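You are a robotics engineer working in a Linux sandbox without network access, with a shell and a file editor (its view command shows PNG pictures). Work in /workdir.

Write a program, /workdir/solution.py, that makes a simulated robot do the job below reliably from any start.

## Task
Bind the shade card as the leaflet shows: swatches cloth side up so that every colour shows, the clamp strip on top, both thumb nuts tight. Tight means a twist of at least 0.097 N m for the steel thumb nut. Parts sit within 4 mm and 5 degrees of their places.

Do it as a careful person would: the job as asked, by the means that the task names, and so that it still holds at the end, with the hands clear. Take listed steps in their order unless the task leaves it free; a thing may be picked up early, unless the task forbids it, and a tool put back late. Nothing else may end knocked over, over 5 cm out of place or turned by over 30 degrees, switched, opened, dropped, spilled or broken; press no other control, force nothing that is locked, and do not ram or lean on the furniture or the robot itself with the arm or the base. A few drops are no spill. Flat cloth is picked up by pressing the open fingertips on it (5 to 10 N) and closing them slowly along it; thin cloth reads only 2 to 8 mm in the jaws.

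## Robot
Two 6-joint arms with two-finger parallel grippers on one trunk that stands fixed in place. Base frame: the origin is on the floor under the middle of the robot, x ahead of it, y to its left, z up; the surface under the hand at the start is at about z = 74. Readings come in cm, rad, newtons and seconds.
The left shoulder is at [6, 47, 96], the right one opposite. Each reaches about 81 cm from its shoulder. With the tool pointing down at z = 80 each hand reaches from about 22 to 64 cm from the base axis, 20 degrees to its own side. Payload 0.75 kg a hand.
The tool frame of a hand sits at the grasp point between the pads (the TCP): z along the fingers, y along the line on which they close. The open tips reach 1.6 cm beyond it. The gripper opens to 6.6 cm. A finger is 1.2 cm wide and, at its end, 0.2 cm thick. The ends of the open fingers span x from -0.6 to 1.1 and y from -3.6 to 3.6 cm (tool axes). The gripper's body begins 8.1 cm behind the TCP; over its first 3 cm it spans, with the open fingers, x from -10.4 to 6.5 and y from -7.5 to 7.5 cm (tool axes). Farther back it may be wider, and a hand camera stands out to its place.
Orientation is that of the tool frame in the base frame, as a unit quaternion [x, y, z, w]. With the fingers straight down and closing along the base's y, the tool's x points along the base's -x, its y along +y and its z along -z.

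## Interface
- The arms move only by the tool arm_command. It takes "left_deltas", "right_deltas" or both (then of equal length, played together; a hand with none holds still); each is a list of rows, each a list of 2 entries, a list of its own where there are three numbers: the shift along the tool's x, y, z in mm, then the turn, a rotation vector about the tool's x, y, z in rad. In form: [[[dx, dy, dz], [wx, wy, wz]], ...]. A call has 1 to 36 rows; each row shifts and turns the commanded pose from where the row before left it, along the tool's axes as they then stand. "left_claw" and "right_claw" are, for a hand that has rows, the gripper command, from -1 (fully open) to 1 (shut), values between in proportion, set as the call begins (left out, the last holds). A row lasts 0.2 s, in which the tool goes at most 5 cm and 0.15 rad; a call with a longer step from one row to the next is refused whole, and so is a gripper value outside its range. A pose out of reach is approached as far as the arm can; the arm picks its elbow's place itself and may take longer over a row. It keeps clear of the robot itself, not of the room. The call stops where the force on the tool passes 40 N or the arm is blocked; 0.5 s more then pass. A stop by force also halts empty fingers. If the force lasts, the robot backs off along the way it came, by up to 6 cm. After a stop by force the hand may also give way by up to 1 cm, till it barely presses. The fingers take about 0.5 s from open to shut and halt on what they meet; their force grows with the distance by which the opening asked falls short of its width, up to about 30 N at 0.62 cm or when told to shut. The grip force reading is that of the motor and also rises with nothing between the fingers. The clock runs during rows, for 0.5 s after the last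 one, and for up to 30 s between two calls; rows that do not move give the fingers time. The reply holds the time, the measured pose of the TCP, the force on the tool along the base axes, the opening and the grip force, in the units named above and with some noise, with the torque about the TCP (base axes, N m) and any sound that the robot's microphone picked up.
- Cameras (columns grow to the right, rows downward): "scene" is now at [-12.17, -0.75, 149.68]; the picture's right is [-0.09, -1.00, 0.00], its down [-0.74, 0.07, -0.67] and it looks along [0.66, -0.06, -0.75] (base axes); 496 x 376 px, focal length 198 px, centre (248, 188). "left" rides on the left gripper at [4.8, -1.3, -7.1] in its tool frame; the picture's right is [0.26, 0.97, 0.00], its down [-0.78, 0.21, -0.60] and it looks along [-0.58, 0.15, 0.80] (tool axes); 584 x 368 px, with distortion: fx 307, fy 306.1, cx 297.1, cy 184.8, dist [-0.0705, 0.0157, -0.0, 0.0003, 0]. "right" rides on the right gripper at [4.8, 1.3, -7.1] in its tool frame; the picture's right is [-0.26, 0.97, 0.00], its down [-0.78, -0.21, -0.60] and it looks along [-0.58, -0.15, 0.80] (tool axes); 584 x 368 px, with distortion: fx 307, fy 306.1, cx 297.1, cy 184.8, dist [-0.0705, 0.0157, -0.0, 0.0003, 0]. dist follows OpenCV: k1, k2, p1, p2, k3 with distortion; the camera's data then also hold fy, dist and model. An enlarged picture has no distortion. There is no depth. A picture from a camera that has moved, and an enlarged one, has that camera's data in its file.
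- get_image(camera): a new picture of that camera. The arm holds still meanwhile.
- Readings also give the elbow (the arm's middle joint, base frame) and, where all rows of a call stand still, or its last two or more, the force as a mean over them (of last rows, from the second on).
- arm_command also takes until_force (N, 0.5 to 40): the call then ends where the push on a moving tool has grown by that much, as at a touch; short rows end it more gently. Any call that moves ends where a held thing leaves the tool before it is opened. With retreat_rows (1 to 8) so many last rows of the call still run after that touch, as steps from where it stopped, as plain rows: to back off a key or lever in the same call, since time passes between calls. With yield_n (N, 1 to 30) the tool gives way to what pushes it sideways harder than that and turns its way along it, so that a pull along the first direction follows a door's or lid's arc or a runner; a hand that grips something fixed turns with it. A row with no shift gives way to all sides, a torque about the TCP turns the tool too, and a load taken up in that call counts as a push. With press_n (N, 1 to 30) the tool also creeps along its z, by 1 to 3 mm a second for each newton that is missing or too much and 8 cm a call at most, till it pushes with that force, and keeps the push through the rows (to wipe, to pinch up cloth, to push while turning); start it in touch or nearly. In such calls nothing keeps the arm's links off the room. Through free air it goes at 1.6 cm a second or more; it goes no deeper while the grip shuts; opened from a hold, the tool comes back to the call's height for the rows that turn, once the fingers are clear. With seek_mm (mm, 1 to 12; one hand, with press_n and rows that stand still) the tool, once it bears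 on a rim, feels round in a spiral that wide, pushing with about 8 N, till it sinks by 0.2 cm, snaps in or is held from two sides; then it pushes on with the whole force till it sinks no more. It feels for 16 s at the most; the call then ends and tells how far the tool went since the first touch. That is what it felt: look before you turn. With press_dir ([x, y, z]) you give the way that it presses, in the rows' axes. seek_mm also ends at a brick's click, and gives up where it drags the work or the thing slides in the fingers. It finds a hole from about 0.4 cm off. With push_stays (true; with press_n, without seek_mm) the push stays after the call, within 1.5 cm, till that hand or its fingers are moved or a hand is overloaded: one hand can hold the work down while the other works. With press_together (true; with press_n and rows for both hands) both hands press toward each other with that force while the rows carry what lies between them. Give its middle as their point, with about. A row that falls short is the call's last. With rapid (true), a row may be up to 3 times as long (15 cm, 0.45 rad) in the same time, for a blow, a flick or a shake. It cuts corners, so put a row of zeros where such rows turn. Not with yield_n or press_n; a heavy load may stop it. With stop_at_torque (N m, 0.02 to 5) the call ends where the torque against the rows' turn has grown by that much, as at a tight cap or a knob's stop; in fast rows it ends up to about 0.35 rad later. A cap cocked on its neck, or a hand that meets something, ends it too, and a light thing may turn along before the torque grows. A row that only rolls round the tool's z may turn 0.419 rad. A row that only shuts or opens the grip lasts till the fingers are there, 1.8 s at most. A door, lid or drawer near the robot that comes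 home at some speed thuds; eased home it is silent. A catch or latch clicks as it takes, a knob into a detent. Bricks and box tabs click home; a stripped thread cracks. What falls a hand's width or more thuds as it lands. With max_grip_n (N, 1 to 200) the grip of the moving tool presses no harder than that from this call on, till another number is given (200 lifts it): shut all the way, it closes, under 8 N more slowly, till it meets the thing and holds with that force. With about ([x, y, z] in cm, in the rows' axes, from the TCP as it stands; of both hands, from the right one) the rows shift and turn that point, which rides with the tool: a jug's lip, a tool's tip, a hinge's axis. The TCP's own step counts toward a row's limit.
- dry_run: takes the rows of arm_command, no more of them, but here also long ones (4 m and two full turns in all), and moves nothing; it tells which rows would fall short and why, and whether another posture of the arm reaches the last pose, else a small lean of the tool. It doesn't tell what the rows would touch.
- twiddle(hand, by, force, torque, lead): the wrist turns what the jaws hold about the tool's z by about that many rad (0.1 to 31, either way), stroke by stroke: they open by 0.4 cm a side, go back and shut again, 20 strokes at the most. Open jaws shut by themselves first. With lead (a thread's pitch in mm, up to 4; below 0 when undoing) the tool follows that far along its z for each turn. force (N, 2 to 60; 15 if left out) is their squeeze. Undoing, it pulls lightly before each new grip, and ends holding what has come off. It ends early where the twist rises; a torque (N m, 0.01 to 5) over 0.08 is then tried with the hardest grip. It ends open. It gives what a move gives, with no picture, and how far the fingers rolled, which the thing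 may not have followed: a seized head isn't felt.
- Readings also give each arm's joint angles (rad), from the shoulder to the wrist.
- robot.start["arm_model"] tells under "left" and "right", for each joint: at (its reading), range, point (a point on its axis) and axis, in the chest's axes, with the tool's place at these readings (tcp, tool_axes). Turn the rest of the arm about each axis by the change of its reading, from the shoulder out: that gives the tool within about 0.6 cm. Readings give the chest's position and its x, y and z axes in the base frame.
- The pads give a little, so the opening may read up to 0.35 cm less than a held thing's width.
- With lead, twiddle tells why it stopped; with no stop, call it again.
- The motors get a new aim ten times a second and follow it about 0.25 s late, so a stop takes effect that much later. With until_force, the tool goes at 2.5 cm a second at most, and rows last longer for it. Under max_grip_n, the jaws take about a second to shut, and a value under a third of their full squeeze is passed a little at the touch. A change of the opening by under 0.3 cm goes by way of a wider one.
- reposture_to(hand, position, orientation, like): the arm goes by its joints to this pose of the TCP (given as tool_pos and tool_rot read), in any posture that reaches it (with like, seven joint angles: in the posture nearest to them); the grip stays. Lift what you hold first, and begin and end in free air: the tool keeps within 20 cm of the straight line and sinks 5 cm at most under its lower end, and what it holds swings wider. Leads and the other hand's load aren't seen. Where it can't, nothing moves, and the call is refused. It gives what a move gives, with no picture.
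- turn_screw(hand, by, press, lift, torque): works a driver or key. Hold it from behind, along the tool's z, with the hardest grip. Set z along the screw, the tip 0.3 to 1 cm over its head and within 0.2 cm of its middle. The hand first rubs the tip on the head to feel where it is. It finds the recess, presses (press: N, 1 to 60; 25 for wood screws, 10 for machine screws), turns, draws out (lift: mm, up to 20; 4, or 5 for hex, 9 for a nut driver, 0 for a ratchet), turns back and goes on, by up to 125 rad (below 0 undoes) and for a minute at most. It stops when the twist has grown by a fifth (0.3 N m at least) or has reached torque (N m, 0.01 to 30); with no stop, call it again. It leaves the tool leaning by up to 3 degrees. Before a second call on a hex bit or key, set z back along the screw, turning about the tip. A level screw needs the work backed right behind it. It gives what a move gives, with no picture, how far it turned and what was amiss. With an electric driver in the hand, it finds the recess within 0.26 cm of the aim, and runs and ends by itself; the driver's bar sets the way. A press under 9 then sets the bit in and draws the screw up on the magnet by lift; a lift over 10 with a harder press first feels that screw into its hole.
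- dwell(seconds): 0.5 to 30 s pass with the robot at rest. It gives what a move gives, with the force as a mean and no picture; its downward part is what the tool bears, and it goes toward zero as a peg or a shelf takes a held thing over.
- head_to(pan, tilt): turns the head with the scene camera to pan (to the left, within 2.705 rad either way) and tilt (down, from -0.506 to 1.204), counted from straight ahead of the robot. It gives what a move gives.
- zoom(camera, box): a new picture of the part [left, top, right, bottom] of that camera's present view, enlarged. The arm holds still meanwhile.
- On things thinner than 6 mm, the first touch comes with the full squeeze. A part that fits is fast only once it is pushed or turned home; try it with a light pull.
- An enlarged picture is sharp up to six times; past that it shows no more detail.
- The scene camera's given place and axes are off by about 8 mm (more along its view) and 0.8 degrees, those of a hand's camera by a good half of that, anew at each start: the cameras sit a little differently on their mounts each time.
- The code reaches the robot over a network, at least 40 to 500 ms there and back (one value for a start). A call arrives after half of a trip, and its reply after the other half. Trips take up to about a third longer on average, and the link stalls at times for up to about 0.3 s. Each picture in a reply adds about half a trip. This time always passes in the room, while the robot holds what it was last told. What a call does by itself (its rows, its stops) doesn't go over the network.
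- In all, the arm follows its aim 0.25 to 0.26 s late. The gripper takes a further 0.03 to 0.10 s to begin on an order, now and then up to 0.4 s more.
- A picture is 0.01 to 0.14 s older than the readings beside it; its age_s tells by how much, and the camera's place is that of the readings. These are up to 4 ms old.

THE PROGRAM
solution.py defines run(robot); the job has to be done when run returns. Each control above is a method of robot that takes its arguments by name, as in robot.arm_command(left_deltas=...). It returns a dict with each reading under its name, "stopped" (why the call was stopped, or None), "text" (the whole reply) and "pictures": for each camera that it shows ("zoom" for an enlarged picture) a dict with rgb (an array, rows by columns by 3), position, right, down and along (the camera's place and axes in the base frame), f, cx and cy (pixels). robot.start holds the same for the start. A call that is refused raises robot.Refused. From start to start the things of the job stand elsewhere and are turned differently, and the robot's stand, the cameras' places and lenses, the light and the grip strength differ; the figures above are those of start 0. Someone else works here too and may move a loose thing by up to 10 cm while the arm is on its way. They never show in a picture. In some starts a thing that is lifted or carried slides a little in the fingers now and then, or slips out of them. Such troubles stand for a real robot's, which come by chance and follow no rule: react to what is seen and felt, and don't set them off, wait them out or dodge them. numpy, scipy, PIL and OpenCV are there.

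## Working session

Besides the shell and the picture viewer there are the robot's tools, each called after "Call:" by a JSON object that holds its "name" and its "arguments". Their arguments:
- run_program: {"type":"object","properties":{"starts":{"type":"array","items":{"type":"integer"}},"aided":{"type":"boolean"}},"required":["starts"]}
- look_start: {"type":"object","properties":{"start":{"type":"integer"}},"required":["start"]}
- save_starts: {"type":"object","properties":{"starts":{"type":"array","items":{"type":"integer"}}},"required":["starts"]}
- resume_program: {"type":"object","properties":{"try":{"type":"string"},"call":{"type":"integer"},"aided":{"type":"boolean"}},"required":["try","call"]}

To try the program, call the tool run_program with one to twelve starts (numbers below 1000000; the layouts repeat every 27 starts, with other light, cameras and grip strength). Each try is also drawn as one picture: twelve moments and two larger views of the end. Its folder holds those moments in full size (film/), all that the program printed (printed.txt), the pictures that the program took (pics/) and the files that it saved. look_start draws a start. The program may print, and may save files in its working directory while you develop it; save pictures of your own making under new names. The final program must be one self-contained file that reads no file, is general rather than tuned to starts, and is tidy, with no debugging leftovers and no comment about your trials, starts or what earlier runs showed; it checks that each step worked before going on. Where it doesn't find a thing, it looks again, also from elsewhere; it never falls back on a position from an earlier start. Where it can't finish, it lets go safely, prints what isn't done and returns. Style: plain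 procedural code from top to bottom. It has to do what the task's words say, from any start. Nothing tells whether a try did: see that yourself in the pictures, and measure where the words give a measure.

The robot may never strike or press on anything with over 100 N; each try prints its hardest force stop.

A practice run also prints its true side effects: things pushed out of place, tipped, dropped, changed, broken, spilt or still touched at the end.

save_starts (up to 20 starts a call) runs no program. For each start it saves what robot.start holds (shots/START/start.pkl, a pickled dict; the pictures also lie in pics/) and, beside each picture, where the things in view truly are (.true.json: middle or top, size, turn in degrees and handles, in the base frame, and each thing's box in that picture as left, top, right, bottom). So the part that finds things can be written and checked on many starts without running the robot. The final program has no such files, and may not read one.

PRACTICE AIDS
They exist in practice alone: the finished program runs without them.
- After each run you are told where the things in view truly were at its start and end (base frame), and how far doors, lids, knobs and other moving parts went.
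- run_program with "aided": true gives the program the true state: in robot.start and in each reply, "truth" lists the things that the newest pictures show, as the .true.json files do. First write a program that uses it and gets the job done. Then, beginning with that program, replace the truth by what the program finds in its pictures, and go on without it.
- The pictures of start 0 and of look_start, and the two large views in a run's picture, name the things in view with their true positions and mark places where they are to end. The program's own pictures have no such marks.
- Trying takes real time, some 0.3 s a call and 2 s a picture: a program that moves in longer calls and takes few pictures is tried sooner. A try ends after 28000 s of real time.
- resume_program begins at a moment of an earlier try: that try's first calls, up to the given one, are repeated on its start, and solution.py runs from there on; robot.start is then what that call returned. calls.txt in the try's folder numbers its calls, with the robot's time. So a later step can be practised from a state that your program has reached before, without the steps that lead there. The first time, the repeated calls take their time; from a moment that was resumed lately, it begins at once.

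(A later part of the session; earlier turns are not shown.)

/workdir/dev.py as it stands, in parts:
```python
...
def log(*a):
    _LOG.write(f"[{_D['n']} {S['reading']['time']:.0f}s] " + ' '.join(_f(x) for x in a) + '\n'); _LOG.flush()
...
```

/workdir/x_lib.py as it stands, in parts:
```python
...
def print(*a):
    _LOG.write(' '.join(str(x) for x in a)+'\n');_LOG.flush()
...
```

```bash
cd /workdir; cat src/p8_nuts.py; cat dev.py build.py
```

```text
# ---------------------------------------------------------------- fetching the nuts

def other_nuts(name):
    loose = [T for key, T in S["things"].items() if key in NUTS and key != name]
    return [T[:3, 3] for T in loose + [nut_seat(S["things"]["base"], side) for side in S["tight"]]]


def apart_from(point, others, distance):
    return all(norm(point[:2] - other[:2]) > distance for other in others)


def guess_nuts():
    """Take the likeliest spots in the scene camera's pictures for the nuts, until a hand has a closer look."""
    spots = steel_spots(overview())
    for name in NUTS:
        for score, point in spots:
            if name not in S["things"] and score > 0.25 and apart_from(point, other_nuts(name), 1.3):
                S["things"][name] = shift(*point)
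                log("guess", name, score, point)  #D


def off_the_board(point):
    """The level direction out over the board's edge that is nearest to a point."""
    x, y, _ = apply(inv(S["things"]["board"]), point)
    ahead = abs(x) - BOARD_BOX[1] > abs(y) - BOARD_BOX[3]
    return S["things"]["board"][:3, :3] @ ((np.sign(x), 0, 0) if ahead else (0, np.sign(y), 0))


def see_nut(hand, name, point, radius):
    """Look for a nut about a point with the hand camera. Returns how far from it the nut is; far, if none shows.

    A nut's ends look alike, so its top is kept track of. One that has tumbled off the board has its top outward.
    """
    S["things"].pop(name, None)
    T = locate_nut(photo(hand, point + corners(square(radius + 1.2))), point, radius)
    if T is None or not apart_from(T[:3, 3], other_nuts(name), 1):
        return np.inf
    if T[:3, 2] @ (3 * S["tops"].get(name, 0) + off_the_board(point) + (0, 0, 1)) < 0:
        T = T @ np.diag([1, -1, -1, 1])
    S["things"][name], S["tops"][name] = T, T[:3, 2]
    return norm(T[:2, 3] - point[:2])


def visit_nut(name, point):
    hand = nearest_hand(point)
    return not hover(hand, point, 6) and see_nut(hand, name, point, 2.5) < np.inf


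def search_nut(name):
    """Look for a nut where it was, then wherever a camera shows steel."""
    last_seen = S["things"][name][:3, 3] if name in S["things"] else None
    if last_seen is not None and visit_nut(name, last_seen):
        return
    tried = other_nuts(name)
    for pictures in looks(last_seen):
        for score, point in steel_spots(pictures)[:4]:
            log("spot", score, point)  #D
            if score > 0.11 and apart_from(point, tried, 1.3):
                if visit_nut(name, point):
                    return
                tried.append(point)
    give_up(f"the {name} is not in sight")


def stands(nut):
    return tilt_of(nut) < 30 * DEG


def nut_grasp(point, heading, lean):
    """The tool's pose with a nut's middle, at that point, between the fingertips."""
    return level(*point, heading) @ leaning(lean) @ shift(*-NUT_IN_HAND[:3, 3])


def free_places(name, avoid):
    """Bare level places for a nut, with room for the fingers, clear of some poses of the base."""
    x, y = np.mgrid[PLATFORM_X + 9:56:2, -36:37:2].reshape(2, -1)
    points = np.column_stack([x, y, 0 * x])
    points[:, 2] = ground(points)
    free = skyline(points, 3, [name]) - skyline(points, -3, [name]) < 0.1
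    free &= (skyline(points, 0, [name]) < points[:, 2] + 0.1) & (gaps(avoid, points).min(0) > 5.5)
    return points[free] + (0, 0, NUT_HEIGHT / 2)


def choose_nut_place(hand, name, lean, near, avoid):
    """The tool's pose to set a nut down where the hand that turns it can stand upright, or None."""
    turner = nut_hand(avoid[-1]) or "right"
    places = [place for place in free_places(name, avoid) if joint_room(turner, [upright_over(turner, place)])[0] > 0.4]
    option = choose([(0.03 * norm(place - near) + 0.002 * abs(turn), hand, nut_grasp(place, outward(hand, place) + turn * DEG, lean))
                     for place in places for turn in range(-150, 181, 30)], NUT_OPENING, [name])
    return option and option[2]


def plan_nut_move(name, avoid):
    """How to bring a nut to where the hand that turns it stands upright over it: hand, pick pose, place pose.

    A nut that is not top up is tipped by a quarter turn, if the hand can lean far enough over both places.
    """
    nut = S["things"][name]
    point, top, lying = nut[:3, 3], nut[:3, 2], abs(nut[2, 2]) < 0.5
    picks = []
    for turn in range(0, 360, 15):
        for lean in (0, 15, -15, 28, -28, 36, -36, -44, -51):
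            tipped = abs(lean) > 30 and (turn == 180 * (lean > 0) if lying else top[2] < 0)
            askew = lying * abs((turn + 45) % 90 - 45) / 15
            cost = (90 - abs(lean)) * DEG if tipped else abs(lean) * DEG + askew + 2 * (not stands(nut))
            last = (34 if lean < 0 else -48) if tipped else lean
            grasp = nut_grasp(point, np.arctan2(top[1], top[0]) + turn * DEG, lean * DEG)
            picks += [(cost + 0.3 * (lean < -20), hand, grasp, last * DEG) for hand in HANDS]
    for _ in range(12):
        pick = choose(picks, NUT_OPENING, [name])
        if pick is None:
            break
        _, hand, _, lean = pick
        place = choose_nut_place(hand, name, lean, point, avoid)
        if place is not None:
            return hand, pick[2], place
        picks = [other for other in picks if other[1::2] != pick[1::2]]
    give_up(f"the {name} cannot be taken where it lies")


def holds_nut(width):
    return abs(width - 2 * NUT_R + 0.1) < 0.35


def take_nut(hand, name, T):
    """Take a nut with the tool at T, or where a closer look corrects that to. Returns whether it is held."""
    before = S["things"][name]
    grasp = shift(*-before[:3, 3]) @ T
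    use(hand)
    if travel(hand, backed_off(T, 4), width=NUT_OPENING + 1.5) or see_nut(hand, name, before[:3, 3], 1.5) > 1.5:
        return False
    if abs(S["things"][name][:3, 2] @ before[:3, 2]) < np.cos(20 * DEG):
        return False
    T = shift(*S["things"][name][:3, 3]) @ grasp
    glide(hand, shift(z=1.5) @ T, width=NUT_OPENING)
    settle(hand, T, within=0.1, tries=3)
    log("at nut", to_vector(inv(T) @ tool(hand)))  #D
    if norm((tool(hand) - T)[:3, 3]) < 0.35 and holds_nut(grip(hand, 0)):
        del S["things"][name]
        return True
    S["missed"].append(T)
    let_go(hand, NUT_OPENING)
    return False


def release_nut(hand, name):
    S["things"][name] = shift(*apply(tool(hand), NUT_IN_HAND[:3, 3]))
    let_go(hand, NUT_OPENING + 1)


def set_nut_down(hand, name, T):
    if holds_nut(opening(hand)):
        travel(hand, shift(z=1) @ T, load=NUT_IN_HAND[:3, 3] + (0, 0, 1))
    if holds_nut(opening(hand)):
        glide(hand, shift(z=-0.2) @ T, step=0.25)
        glide(hand, tool(hand), rest=0)
    release_nut(hand, name)


def move_nut(name, avoid):
    hand, pick, place = plan_nut_move(name, avoid)
    log("move nut", hand, pick, place)  #D
    if take_nut(hand, name, pick):
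        S["tops"][name] = place[:3, :3] @ pick[:3, :3].T @ S["tops"][name]
        set_nut_down(hand, name, place)


def set_nut_aside(hand, name):
    glide(hand, shift(z=2) @ tool(hand), step=0.4)
    place = choose_nut_place(hand, name, 0, tool(hand)[:3, 3], [S["things"]["base"]])
    if place is None:
        give_up(f"there is no place to set the {name} down")
    set_nut_down(hand, name, place)


def clear_nuts_off(sweep):
    """Move a nut that is in the way of the base as it goes through some poses. Returns whether there was one."""
    for name in NUTS:
        if sweep and name in S["things"] and gaps(sweep, S["things"][name][None, :3, 3]).min() < NUT_R + 2:
            if visit_nut(name, S["things"][name][:3, 3]):
                move_nut(name, [S["things"]["base"]] + sweep)
            return True
    return False


def fetch_nut(hand, name):
    """Get a nut into the upright hand, on the tool's axis. Returns whether it is there."""
    nut = S["things"][name]
    away = outward(hand, nut[:3, 3])
    options = [(0.001 * abs(turn), hand, nut_grasp(nut[:3, 3], away + np.pi + turn * DEG, 0)) for turn in range(-150, 151, 15)]
    upright = choose(options, NUT_OPENING, [name]) if stands(nut) else None
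    if upright is None:
        move_nut(name, [S["things"]["base"]])
    return upright is not None and take_nut(hand, name, upright[2])


# ---------------------------------------------------------------- screwing the nuts on

def locate_gripped_nut(picture, near, radius, spread):
    """The pose of an upright nut between the fingers, or None."""
    bare = dict(picture, free=np.ones_like(picture["free"]))
    T, agreement = refine_nut(bare, outline_match(bare, near, face_edges(), radius, 24)[1], spread, 0.12)
    log("gripped nut", agreement, (T - near)[:3, 3], tilt_of(T) / DEG, [(t["centre"][2], t["yaw"], t["tilt"]) for t in _D["nuts"]])  #D
    return T if agreement > 0.5 else None


def start_nut(hand, name, side):
    """Slip the held nut over the tip of a post. Returns whether it sits there; if not, it is set aside again."""
    base = S["things"]["base"]
    heading = min((heading_of(base), heading_of(base) + np.pi),
                  key=lambda heading: abs(motor_angles(hand, nut_grasp(base[:3, 3], heading, 0))[5]))

    def on_tip():
        return nut_grasp(apply(post_top(S["things"]["base"], side), (0, 0, NUT_HEIGHT / 2)), heading, 0)

    for _ in range(3):
        travel(hand, shift(z=0.8) @ on_tip() @ shift(-2.4), load=(0, 0, 2))
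        if not holds_nut(opening(hand)):
            release_nut(hand, name)
            return False
        picture = photo(hand, np.vstack([apply(S["things"]["base"], corners((-1.5, 1.5, -3.5, 3.5), POST_HEIGHT)),
                                         apply(tool(hand) @ NUT_IN_HAND, corners(square(1.3), NUT_HEIGHT / 2))]))
        base = locate_posts(picture, S["things"]["base"], 1.3)
        nut = locate_gripped_nut(picture, picture["tool"] @ NUT_IN_HAND, 0.6, [0.3, 0.1, 0.2, 0.02, 0.1, 0.001])
        if base is None or nut is None:
            S["base seen by"] = None
            break
        S["things"]["base"], S["base seen by"] = base, hand
        off_centre = (inv(picture["tool"]) @ nut - NUT_IN_HAND)[:3, 3]
        if norm(off_centre) > 0.42 or tilt_of(nut) > 5 * DEG:
            break
        touching = on_tip() @ shift(*-off_centre)
        glide(hand, shift(z=0.8) @ touching, shift(z=0.3) @ touching, step=0.6)
        settle(hand, shift(z=0.25) @ touching, within=0.05)
        log("over", to_vector(inv(touching) @ tool(hand)))  #D
        if work_down(hand, shift(z=-0.8) @ touching, 0.5, 2) and holds_nut(opening(hand)):
            nut = sight_nut_on_post(hand, side)
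            if nut is not None and nut[2] < post_top(base, side)[2, 3] + NUT_HEIGHT / 2 - 0.22:
                return True
    set_nut_aside(hand, name)
    return False


def sight_nut_on_post(hand, side):
    """The middle of the nut on a post, or None."""
    seat = nut_seat(S["things"]["base"], side)
    picture = photo(hand, apply(seat, corners(square(2), 1)))
    nut = locate_gripped_nut(picture, shift(z=0.2) @ seat, 1.1, [1, 1, 1, 0.01, 0.01, 0.001])
    return nut[:3, 3] if nut is not None and norm((nut - seat)[:3, 3]) < 1.4 else None


def rolled(hand, point, angle):
    """The upright tool round a nut at that point, with the wrist rolled clockwise by that angle from its middle."""
    T = nut_grasp(point, 0, 0)
    return nut_grasp(point, SIDE[hand] * motor_angles(hand, T)[5] - angle, 0)


def grip_afresh(hand, side):
    """Open, roll the wrist back and take hold of the nut on a post. Returns the nut's middle, or None."""
    seat = nut_seat(S["things"]["base"], side)[:3, 3]
    if norm(apply(tool(hand), NUT_IN_HAND[:3, 3]) - seat) > 1.5:
        use(hand)
        travel(hand, rolled(hand, seat + (0, 0, 2), -STROKE), width=NUT_OPENING)
    else:
        grip(hand, NUT_OPENING)
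        back = -STROKE - SIDE[hand] * read_angles(hand)[5]
        send(hand, [S["command"][hand] @ level(0, 0, 0, back * part) for part in (1 / 3, 2 / 3, 1)])
    nut = sight_nut_on_post(hand, side)
    if nut is None:
        return None
    settle(hand, rolled(hand, (*nut[:2], apply(tool(hand), NUT_IN_HAND[:3, 3])[2]), -STROKE), within=0.7, tries=1)
    settle(hand, rolled(hand, (*nut[:2], seat[2]), -STROKE), within=0.1, tries=3)
    return nut if holds_nut(grip(hand, 0)) else None


def run_down(hand, side):
    """Turn a nut down its post, stroke by stroke. Returns whether it is "seated", "spinning" in place or "unseen"."""
    seat, heights = nut_seat(S["things"]["base"], side)[:3, 3], []
    while True:
        nut = grip_afresh(hand, side)
        if nut is None:
            return "unseen"
        heights.append(nut[2])
        if len(heights) > 4 and heights[-5] - heights[-1] < 0.1:
            return "spinning"
        drift = (nut - seat) * (1, 1, 0)
        path = [rolled(hand, seat + drift * (1 - part), STROKE * (2 * part - 1)) for part in np.arange(1, 41) / 40]
        if "torque" in (follow(hand, path, rest=0, stop_at_torque=TWIST / 2) or ""):
            return "seated"


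def twist_tight(hand, side):
    """Twist a seated nut on, in steps so small that the wrist never swings back. Returns whether it is tight."""
    passed = 0
    for _ in range(5):
        nut = grip_afresh(hand, side)
        if nut is None or nut[2] > nut_seat(S["things"]["base"], side)[2, 3] + 0.33:
            return False
        for _ in range(7):
            send(hand, [S["command"][hand] @ NUT_IN_HAND @ level(0, 0, 0, -0.05) @ inv(NUT_IN_HAND)])
            log("twist", S["reading"][hand + "_wrist_torque"][2], opening(hand), S["reading"][hand + "_gripper_force"])  #D
            if not holds_nut(opening(hand)):
                break
            passed += S["reading"][hand + "_wrist_torque"][2] >= TWIST
            if passed == 2:
                return True
    return False


def screw_nut(name, side):
    """Put a nut on its post and make it tight; of one that has been made tight, make sure that it still is."""
    state, doubts = "seated" if side in S["tight"] else "loose", 0
    for _ in range(14):
        bring_base_near()
        hand = nut_hand(S["things"]["base"])
        if state == "loose":
            search_nut(name)
            if norm((S["things"][name] - nut_seat(S["things"]["base"], side))[:3, 3]) < 0.9:
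                del S["things"][name]
            elif not (fetch_nut(hand, name) and start_nut(hand, name, side)):
                continue
        if state != "seated":
            state = run_down(hand, side)
        log("nut", name, state)  #D
        if state == "spinning":  # a nut takes the thread with one end only
            set_nut_aside(hand, name)
            state, S["tops"][name] = "loose", -S["tops"][name]
            continue
        tight = state == "seated" and twist_tight(hand, side)
        let_go(hand, NUT_OPENING)
        if tight:
            S["tight"].add(side)
            return
        S["tight"].discard(side)
        S["base seen by"], doubts = None, doubts + 1
        state = "loose" if state == "unseen" and doubts % 2 == 0 else "started"
        if doubts == 7:
            break
    give_up(f"the {name} does not go on tight")

# ---- development only
import pickle, time, os, traceback
np.set_printoptions(precision=2, suppress=True, linewidth=200)
_LOG = open('log.txt', 'w'); _D = {'n': 0, 'truth': {}, 'calls': [], 'nuts': []}
def _f(x):
    if isinstance(x, (float, np.floating)): return f'{x:.2f}'
    if isinstance(x, np.ndarray) and x.shape == (4, 4): return f'{x[:3,3]} h{heading_of(x)/DEG:.1f} t{tilt_of(x)/DEG:.1f}'
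    if isinstance(x, np.ndarray) and x.shape == (6,): return str(x * [1, 1, 1, 57.3, 57.3, 57.3])
    return str(x)
def log(*a):
    _LOG.write(f"[{_D['n']} {S['reading']['time']:.0f}s] " + ' '.join(_f(x) for x in a) + '\n'); _LOG.flush()
def _state(): return {k: v for k, v in S.items() if k != 'robot'}
def mark(tag):
    pickle.dump((_state(), _D['truth'], _D['nuts']), open(f'state_{tag}.pkl', 'wb')); log('MARK', tag)
def restore(robot, f):
    st, _D['truth'], _D['nuts'] = pickle.load(open(f, 'rb')); S.update(st); S['robot'] = robot
_call = call
def call(control, **a):
    _D['n'] += 1
    r = _call(control, **a)
    if r.get('stopped'): log('STOP', control, r['stopped'])
    if control == 'twiddle' or 'seek_mm' in a or 'sound' in r.get('text', ''): log('TEXT', [l for l in r['text'].split('\n') if not l.startswith(('left_', 'right_', 'chest', 'head', 'time'))])
    nuts = []
    for t in r.get('truth') or []:
        n = t['name'].split()
        _D['truth'][n[0] if n[-1] == 'swatch' else n[-1]] = t
        if n[-1] == 'nut': nuts.append(t)
    if nuts: _D['nuts'] = nuts
    e = {k: v for k, v in r.items() if k != 'pictures'}
    if control in ('zoom', 'get_image'): e['S'] = pickle.dumps({k: S.get(k) for k in ('error', 'mount', 'balance', 'things', 'stack', 'reading', 'held')})
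    _D['calls'].append((control, a, e, {k: v.copy() for k, v in S['command'].items()}))
    return r
def truth(name):
    t = _D['truth'][name]; h = (t['yaw'] + 90) * DEG
    if name == 'board': return level(*t['centre'][:2], BOARD_Z, h)
    b = box_of(name)
    return level(*t['centre'][:2], t['foot_top_z'][0] + THICK[name], h) @ shift(-(b[0] + b[1]) / 2)
def check(name, T):
    log(name, T, *(('err', to_vector(inv(truth(name)) @ T)) if name in _D['truth'] else ()))
def rep(hand, tag=''):
    r = S['reading']; log(tag, tool(hand)[:3, 3], 'cmd-', (S['command'][hand][:3, 3] - r[hand + '_tool_pos']), 'F', r[hand + '_force'], 'w', r[hand + '_grip_width'], r[hand + '_gripper_force'])
_run = globals().get('run')
def run(robot):
    t = time.time()
    try: (globals().get('main') or _run)(robot)
    except Exception: log(traceback.format_exc())
    finally:
        pickle.dump(_D['calls'], open('log.pkl', 'wb')); log('real', time.time() - t, 'cpu', time.process_time())
def resume(robot, tag):
    import glob
    r = robot.start if 'time' in robot.start else robot.dwell(seconds=0.5)
    def far(f):
        q = pickle.load(open(f, 'rb'))[0]['reading']
        return abs(q['time'] - r['time']) * 0.01 + sum(norm(np.subtract(q[k], r[k])) for k in ('left_tool_pos', 'right_tool_pos', 'chest position'))
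    f = min(sorted(glob.glob(f'/workdir/runs/*/state_{tag}.pkl'))[::-1][:30], key=far); restore(robot, f); S['reading'] = r; log('resumed', f)
    return int(f.split('start')[1].split('/')[0].split('_')[0])
def tb(tag='', box=(20, 70, -25, 25)):
    photo('scene', corners(box, BOARD_Z)); t = _D['truth']['base']; log(tag, 'BASE', t['centre'], t['yaw'] + 90, t['tilt'])
import glob,sys,re
s='\n'.join(open(f).read().rstrip('\n')+'\n\n' for f in sorted(glob.glob('/workdir/src/p[0-9]*.py'))).rstrip('\n')+'\n'
if sys.argv[1:]==['final']: s=''.join(l for l in s.splitlines(True) if not l.rstrip().endswith('#D'))
else: s+=open('/workdir/dev.py').read()+''.join('\n'+open(f).read() for f in sys.argv[1:])
compile(s,'solution.py','exec');open('/workdir/solution.py','w').write(s)
```

```bash
cd /workdir; cut -c1-260 runs/026_start21/log.txt | tail -40; echo ------; cut -c1-260 runs/026_start10/log.txt | tail -45
```

```text
[30 75s] board right 0.75 [-0.02 -0.   -0.23 -0.08  0.01 -0.03]
[30 75s] board right 0.80 [ 0.2  -0.08  0.31  0.74  0.29 -0.22]
[30 75s] board right 0.92 [0.09 0.02 0.01 0.41 0.09 0.04]
[30 75s] board right 0.91 [ 0.37 -0.07  0.47  0.69  0.39 -0.47]
[30 75s] board [55.34  2.74 75.2 ] h0.2 t0.0 err [ 0.34 -0.26  0.    0.    0.    0.15]
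[30 75s] blue [ 63.4 -22.3  76.7] h0.6 t0.0 err [ 0.3  -0.3   0.    0.    0.    0.61]
[30 75s] red [61.9  17.31 76.7 ] h0.5 t0.0 err [ 0.2  -0.19  0.    0.    0.    0.46]
[30 75s] green [58.49 37.24 76.7 ] h0.1 t0.0 err [ 0.19 -0.26  0.    0.    0.    0.09]
[30 75s] yellow [ 56.17 -11.81  76.7 ] h0.3 t0.0 err [ 0.27 -0.31  0.    0.    0.    0.27]
[30 75s] grey [53.71 27.29 76.7 ] h0.2 t0.0 err [ 0.21 -0.21  0.    0.    0.    0.16]
[30 75s] strip [ 59.4  -33.26  76.9 ] h0.6 t0.0 err [ 0.4  -0.26  0.    0.    0.    0.58]
[30 75s] [ 0.15 -0.11  0.27  0.17 -1.5   0.25  0.16 -0.22 -0.  ] [ 0.85  0.23 -0.25 -2.9  -0.73 -1.75  0.22 -0.02 -0.  ] [ 0.51 -0.27 -0.35]
[33 75s] find_base 0.97 146.53 55.26
[33 75s] base [64.15  2.8  76.4 ] h0.0 t0.0 err [ 0.65 -0.2  -0.    0.    0.    0.  ]
[35 75s] guess first nut 0.83 [ 50.9 -34.5  76.2]
[35 75s] guess second nut 0.80 [ 37.37 -32.68  75.  ]
[35 75s] MARK cal
[37 85s] base candidate [63.55  2.88 76.4 ] h0.0 t0.0 True 0.83 [ 0.05 -0.11 -0.01  0.01 -0.01  0.32]
[37 85s] see_base left 0.80
[37 85s] base [63.55  2.88 76.4 ] h0.3 t0.0 err [ 0.05 -0.12  0.    0.01 -0.01  0.32]
[37 85s] lead 3.02 left [63.34  5.   78.69] h150.3 t133.0 3 of 47 [63.46  0.91 76.46] h-5.4 t0.0
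[41 101s] moved base [63.96  3.57 79.02] cmd- [ 0.09 -1.    2.35] F [11.0, -5.6, 0.2] w 0.47 26.30
[46 112s] base candidate [63.83  1.38 76.4 ] h-2.5 t0.0 True 0.91 [ 0.06 -0.01 -0.    0.   -0.   -0.92]
[46 112s] see_base left 0.89
[46 112s] base [63.83  1.38 76.4 ] h-3.5 t0.0 err [-0.04 -0.23  0.    0.   -0.    0.54]
[46 112s] Traceback (most recent call last):
  File "solution.py", line 1881, in run
    bind_card(name)
    ~~~~~~~~~^^^^^^
  File "solution.py", line 1506, in bind_card
    bring_base_near()
    ~~~~~~~~~~~~~~~^^
  File "solution.py", line 1319, in bring_base_near
    give_up("the base cannot be brought within reach")
    ~~~~~~~^^^^^^^^^^^^^^^^^^^^^^^^^^^^^^^^^^^^^^^^^^^
  File "solution.py", line 64, in give_up
    raise RuntimeError(reason)
RuntimeError: the base cannot be brought within reach

[48 124s] real 159.22 cpu 8.38
------
         ^^^^^^^^^^^^^^^^^^^^^^^^^^^^^^^^^^^^^^^^^^^^^^^^^^^^^^^^^^^^^^^^^^^^^^^^^^^^^^^^^^^^^^^^^^^^^^^^^^^^^^^
  File "solution.py", line 1912, in call
    r = _call(control, **a)
  File "solution.py", line 240, in call
    reply = getattr(S["robot"], control)(**arguments)
    return self._answer()
           ~~~~~~~~~~~~^^
Refused: it found no way there; nothing moved

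[341 803s] Traceback (most recent call last):
  File "solution.py", line 1937, in run
    try: (globals().get('main') or _run)(robot)
         ~~~~~~~~~~~~~~~~~~~~~~~~~~~~~~~^^^^^^^
  File "solution.py", line 1891, in run
    clear_hands()
    ~~~~~~~~~~~^^
  File "solution.py", line 1871, in clear_hands
    park(hand)
    ~~~~^^^^^^
  File "solution.py", line 422, in park
    travel(hand, parked(hand), rest=0)
    ~~~~~~^^^^^^^^^^^^^^^^^^^^^^^^^^^^
  File "solution.py", line 411, in travel
    reposture(hand, tool(hand))
    ~~~~~~~~~^^^^^^^^^^^^^^^^^^
  File "solution.py", line 316, in reposture
    call("reposture_to", hand=hand, position=command[:3, 3].tolist(),
    ~~~~^^^^^^^^^^^^^^^^^^^^^^^^^^^^^^^^^^^^^^^^^^^^^^^^^^^^^^^^^^^^^
         orientation=Rotation.from_matrix(command[:3, :3]).as_quat().tolist(), like=np.insert(q, 2, 0).tolist())
         ^^^^^^^^^^^^^^^^^^^^^^^^^^^^^^^^^^^^^^^^^^^^^^^^^^^^^^^^^^^^^^^^^^^^^^^^^^^^^^^^^^^^^^^^^^^^^^^^^^^^^^^
  File "solution.py", line 1912, in call
    r = _call(control, **a)
  File "solution.py", line 240, in call
    reply = getattr(S["robot"], control)(**arguments)
    return self._answer()
           ~~~~~~~~~~~~^^
Refused: it found no way there; nothing moved

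[341 803s] real 1473.20 cpu 12.50
```

```bash
cd /workdir; grep -n -A40 "MARK cards" runs/026_start10/log.txt | cut -c1-240 | head -60; python - <<'E'
import pickle,numpy as np
np.set_printoptions(precision=2,suppress=True,linewidth=200)
C=pickle.load(open('runs/026_start10/log.pkl','rb'))
print(len(C))
for i,(c,a,e,cmd) in list(enumerate(C,1))[-8:]:
    h='left' if 'left_deltas' in a else 'right'
    print(i,c,h,len(a.get(h+'_deltas',[])),e.get(h+'_tool_pos'),e.get(h+'_joint angles'),e.get('stopped'),[l for l in e['text'].split('\n') if not l.startswith(('left_', 'right_', 'chest', 'head', 'time'))])
E
```

```text
197:[310 736s] MARK cards
198-[312 742s] nut standing 0.25 0.42 [ 37.18 -31.33  73.55] h-0.0 t0.0
199-[312 742s] nut lying 0.75 [ 37.45 -31.43  74.75] 4.00
200-[312 742s] move nut right [ 37.74 -31.41  75.95] h-176.0 t180.0 [ 35.1  -26.03  75.9 ] h5.5 t180.0
201-[314 750s] nut standing 0.28 0.48 [ 37.92 -31.29  73.94] h-0.0 t0.0
202-[314 750s] nut lying 0.75 [ 37.43 -31.37  74.75] 4.00
203-[317 756s] at nut [-0.02  0.   -0.   -0.03  0.03 -0.19]
204-[325 776s] nut standing 0.21 0.27 [ 35.2  -25.48  73.56] h0.0 t0.0
205-[325 776s] nut lying 0.72 [ 35.49 -26.07  74.75] 4.00
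206-[325 776s] move nut right [ 35.95 -26.04  75.9 ] h4.0 t144.0 [ 34.48 -26.09  75.53] h5.5 t146.0
207-[327 781s] nut standing 0.20 0.19 [ 33.87 -26.04  74.14] h-0.0 t0.1
208-[327 781s] nut lying 0.59 [ 35.35 -26.09  74.75] 4.00
209-[331 788s] at nut [ 0.04  0.05 -0.07  0.   -0.04  0.21]
210-[339 802s] Traceback (most recent call last):
211-  File "solution.py", line 1884, in run
212-    screw_nut(NUTS[turn], POSTS[turn])
213-    ~~~~~~~~~^^^^^^^^^^^^^^^^^^^^^^^^^
214-  File "solution.py", line 1836, in screw_nut
215-    search_nut(name)
216-    ~~~~~~~~~~^^^^^^
217-  File "solution.py", line 1571, in search_nut
218-    if last_seen is not None and visit_nut(name, last_seen):
219-                                 ~~~~~~~~~^^^^^^^^^^^^^^^^^
220-  File "solution.py", line 1565, in visit_nut
221-    return not hover(hand, point, 6) and see_nut(hand, name, point, 2.5) < np.inf
222-               ~~~~~^^^^^^^^^^^^^^^^
223-  File "solution.py", line 446, in hover
224-    return travel(hand, backed_off(T, distance), width=OPEN)
225-  File "solution.py", line 411, in travel
226-    reposture(hand, tool(hand))
227-    ~~~~~~~~~^^^^^^^^^^^^^^^^^^
228-  File "solution.py", line 316, in reposture
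229-    call("reposture_to", hand=hand, position=command[:3, 3].tolist(),
230-    ~~~~^^^^^^^^^^^^^^^^^^^^^^^^^^^^^^^^^^^^^^^^^^^^^^^^^^^^^^^^^^^^^
231-         orientation=Rotation.from_matrix(command[:3, :3]).as_quat().tolist(), like=np.insert(q, 2, 0).tolist())
232-         ^^^^^^^^^^^^^^^^^^^^^^^^^^^^^^^^^^^^^^^^^^^^^^^^^^^^^^^^^^^^^^^^^^^^^^^^^^^^^^^^^^^^^^^^^^^^^^^^^^^^^^^
233-  File "solution.py", line 1912, in call
234-    r = _call(control, **a)
235-  File "solution.py", line 240, in call
236-    reply = getattr(S["robot"], control)(**arguments)
339
332 arm_command right 5 [35.72, -26.14, 76.05] [0.478, 0.775, 0.0, 1.573, 0.25, 1.381, -2.957] None ["right joints allow a turn about the tool's z of: [5.934, 0.0]"]
333 arm_command right 20 [33.83, -26.5, 76.44] [0.845, 0.372, 0.0, 2.447, -1.847, 0.386, -0.714] None ["right joints allow a turn about the tool's z of: [3.665, -2.269]"]
334 arm_command right 8 [33.82, -26.46, 75.7] [0.85, 0.403, 0.0, 2.445, -1.925, 0.401, -0.635] None ["right joints allow a turn about the tool's z of: [3.665, -2.443]"]
335 arm_command right 2 [33.76, -26.51, 75.74] [0.846, 0.4, 0.0, 2.445, -1.909, 0.391, -0.656] None ["right joints allow a turn about the tool's z of: [3.665, -2.269]"]
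336 arm_command right 3 [33.64, -26.57, 75.63] [0.845, 0.4, 0.0, 2.447, -1.901, 0.386, -0.663] None ["right joints allow a turn about the tool's z of: [3.665, -2.269]"]
337 arm_command right 6 [33.34, -26.66, 75.8] [0.843, 0.384, 0.0, 2.45, -1.861, 0.367, -0.714] None ["right hand out of reach, approached as far as the arm can: row 1 (row 1: the arm would meet the robot's body; short by 0.9 cm and 0.0 rad)", "right joints allow a turn about the tool's z of: [0.175, -2.269]"]
338 arm_command right 5 [33.32, -26.68, 75.81] [0.843, 0.384, 0.0, 2.452, -1.861, 0.367, -0.714] None ["right hand out of reach, approached as far as the arm can: row 1 (row 1: the arm would meet the robot's body; short by 1.9 cm and 0.017 rad)", "right joints allow a turn about the tool's z of: [0.175, -2.269]"]
339 arm_command right 5 [33.3, -26.69, 75.81] [0.843, 0.382, 0.0, 2.452, -1.861, 0.367, -0.714] None ["right hand out of reach, approached as far as the arm can: row 1 (row 1: the arm would meet the robot's body; short by 1.8 cm and 0.017 rad)", "right joints allow a turn about the tool's z of: [0.175, -2.269]"]
```

```bash
cd /workdir; ls runs/026_start10 runs/026_start10/film
```

```text
runs/026_start10:
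calls.txt
film
film.png
log.pkl
log.txt
pics
printed.txt
solution.py
state_cal.pkl
state_cards.pkl

runs/026_start10/film:
00_0s.png
01_24s.png
02_77s.png
03_102s.png
04_134s.png
05_172s.png
06_250s.png
07_321s.png
08_408s.png
09_507s.png
10_703s.png
11_803s.png
```

View /workdir/runs/026_start10/film/11_803s.png

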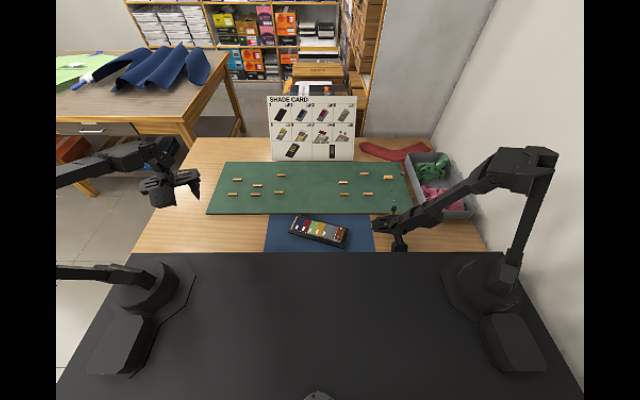

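```bash
cd /workdir; cat > k1.py <<'E'
import pickle,glob,re,numpy as np,collections
from scipy.spatial.transform import Rotation
np.set_printoptions(precision=2,suppress=True,linewidth=200)
for f in sorted(glob.glob('runs/0[12]*/log.pkl')):
    try: C=pickle.load(open(f,'rb'))
    except Exception: continue
    for i,c in enumerate(C,1):
        try: e=c[2]; t=e['text']
        except Exception: continue
        for l in t.split('\n'):
            if 'out of reach' in l:
                h=l.split()[0]
                R=Rotation.from_quat(e[h+'_tool_rot']).as_matrix()
                print(f[5:-8],i,e[h+'_tool_pos'],R[:,2],R[:,0],l[l.find('row'):][:110])
E
python k1.py | head -40
```

```text
025_start20 826 [30.88, 9.4, 85.57] [ 0.12  0.05 -0.99] [ 0.36 -0.93 -0.  ] row 3 (row 3: joint 6 at its end (1 is at the shoulder); short by 0.1 cm and 0.052 rad)
025_start20 831 [31.29, 9.84, 83.17] [ 0.11  0.06 -0.99] [ 0.37 -0.93 -0.02] row 1 (row 1: joint 6 at its end (1 is at the shoulder); short by 2.4 cm and 0.122 rad)
025_start20 833 [31.06, 9.82, 83.24] [ 0.1   0.06 -0.99] [ 0.38 -0.93 -0.02] row 1 (row 1: joint 6 at its end (1 is at the shoulder); short by 4.3 cm and 0.14 rad)
025_start20 836 [31.15, 9.7, 83.44] [ 0.1   0.06 -0.99] [ 0.38 -0.92 -0.02] row 1 (row 1: joint 6 at its end (1 is at the shoulder); short by 0.7 cm and 0.14 rad)
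025_start20 1111 [30.66, 8.99, 85.56] [ 0.12  0.05 -0.99] [ 0.35 -0.94 -0.  ] row 3 (row 3: joint 6 at its end (1 is at the shoulder); short by 0.1 cm and 0.052 rad)
025_start20 1116 [31.07, 9.22, 83.28] [ 0.11  0.06 -0.99] [ 0.36 -0.93 -0.01] row 1 (row 1: joint 6 at its end (1 is at the shoulder); short by 2.7 cm and 0.122 rad)
025_start20 1118 [30.73, 9.19, 83.48] [ 0.09  0.06 -0.99] [ 0.37 -0.93 -0.03] row 1 (row 1: joint 6 at its end (1 is at the shoulder); short by 1.9 cm and 0.052 rad)
025_start20 1121 [30.79, 9.21, 83.54] [ 0.09  0.06 -0.99] [ 0.37 -0.93 -0.03] row 1 (row 1: joint 6 at its end (1 is at the shoulder); short by 0.6 cm and 0.14 rad)
025_start20 1134 [26.64, 40.91, 81.74] [ 0.14 -0.09 -0.99] [0.96 0.24 0.12] row 8 (row 8: the arm would meet the robot's body; short by 1.2 cm and 0.017 rad)
025_start20 1144 [70.34, 17.29, 80.85] [ 0.47 -0.28 -0.84] [0.88 0.18 0.44] row 25 (row 25: joint 2 at its end (1 is at the shoulder); short by 1.0 cm and 0.017 rad)
025_start20 1146 [70.77, 17.43, 81.8] [ 0.48 -0.28 -0.83] [0.88 0.18 0.45] row 1 (row 1: joint 2 at its end (1 is at the shoulder); short by 3.0 cm and 0.052 rad)
025_start20 1150 [70.2, 17.73, 78.82] [ 0.47 -0.28 -0.84] [0.88 0.18 0.43] row 1 (row 1: joint 2 at its end (1 is at the shoulder); short by 2.1 cm and 0.017 rad)
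025_start20 1154 [65.28, 20.8, 76.74] [ 0.44 -0.25 -0.86] [0.9 0.2 0.4] row 2 (row 2: joint 2 at its end (1 is at the shoulder); short by 0.4 cm and 0.0 rad)
025_start20 1172 [20.39, -16.13, 84.09] [ 0.04  0.14 -0.99] [0.8  0.59 0.12] row 24 (row 24: the arm would meet the robot's body; short by 0.6 cm and 0.0 rad)
025_start20 1185 [20.78, 4.02, 83.27] [ 0.1  -0.35 -0.93] [ 0.74 -0.6   0.3 ] row 27 (row 27: the arm would meet the robot's body; short by 0.8 cm and 0.0 rad)
026_start10 337 [33.34, -26.66, 75.8] [ 0.51  0.05 -0.86] [0.84 0.2  0.51] row 1 (row 1: the arm would meet the robot's body; short by 0.9 cm and 0.0 rad)
026_start10 338 [33.32, -26.68, 75.81] [ 0.51  0.05 -0.86] [0.84 0.2  0.51] row 1 (row 1: the arm would meet the robot's body; short by 1.9 cm and 0.017 rad)
026_start10 339 [33.3, -26.69, 75.81] [ 0.51  0.05 -0.86] [0.84 0.2  0.51] row 1 (row 1: the arm would meet the robot's body; short by 1.8 cm and 0.017 rad)
```

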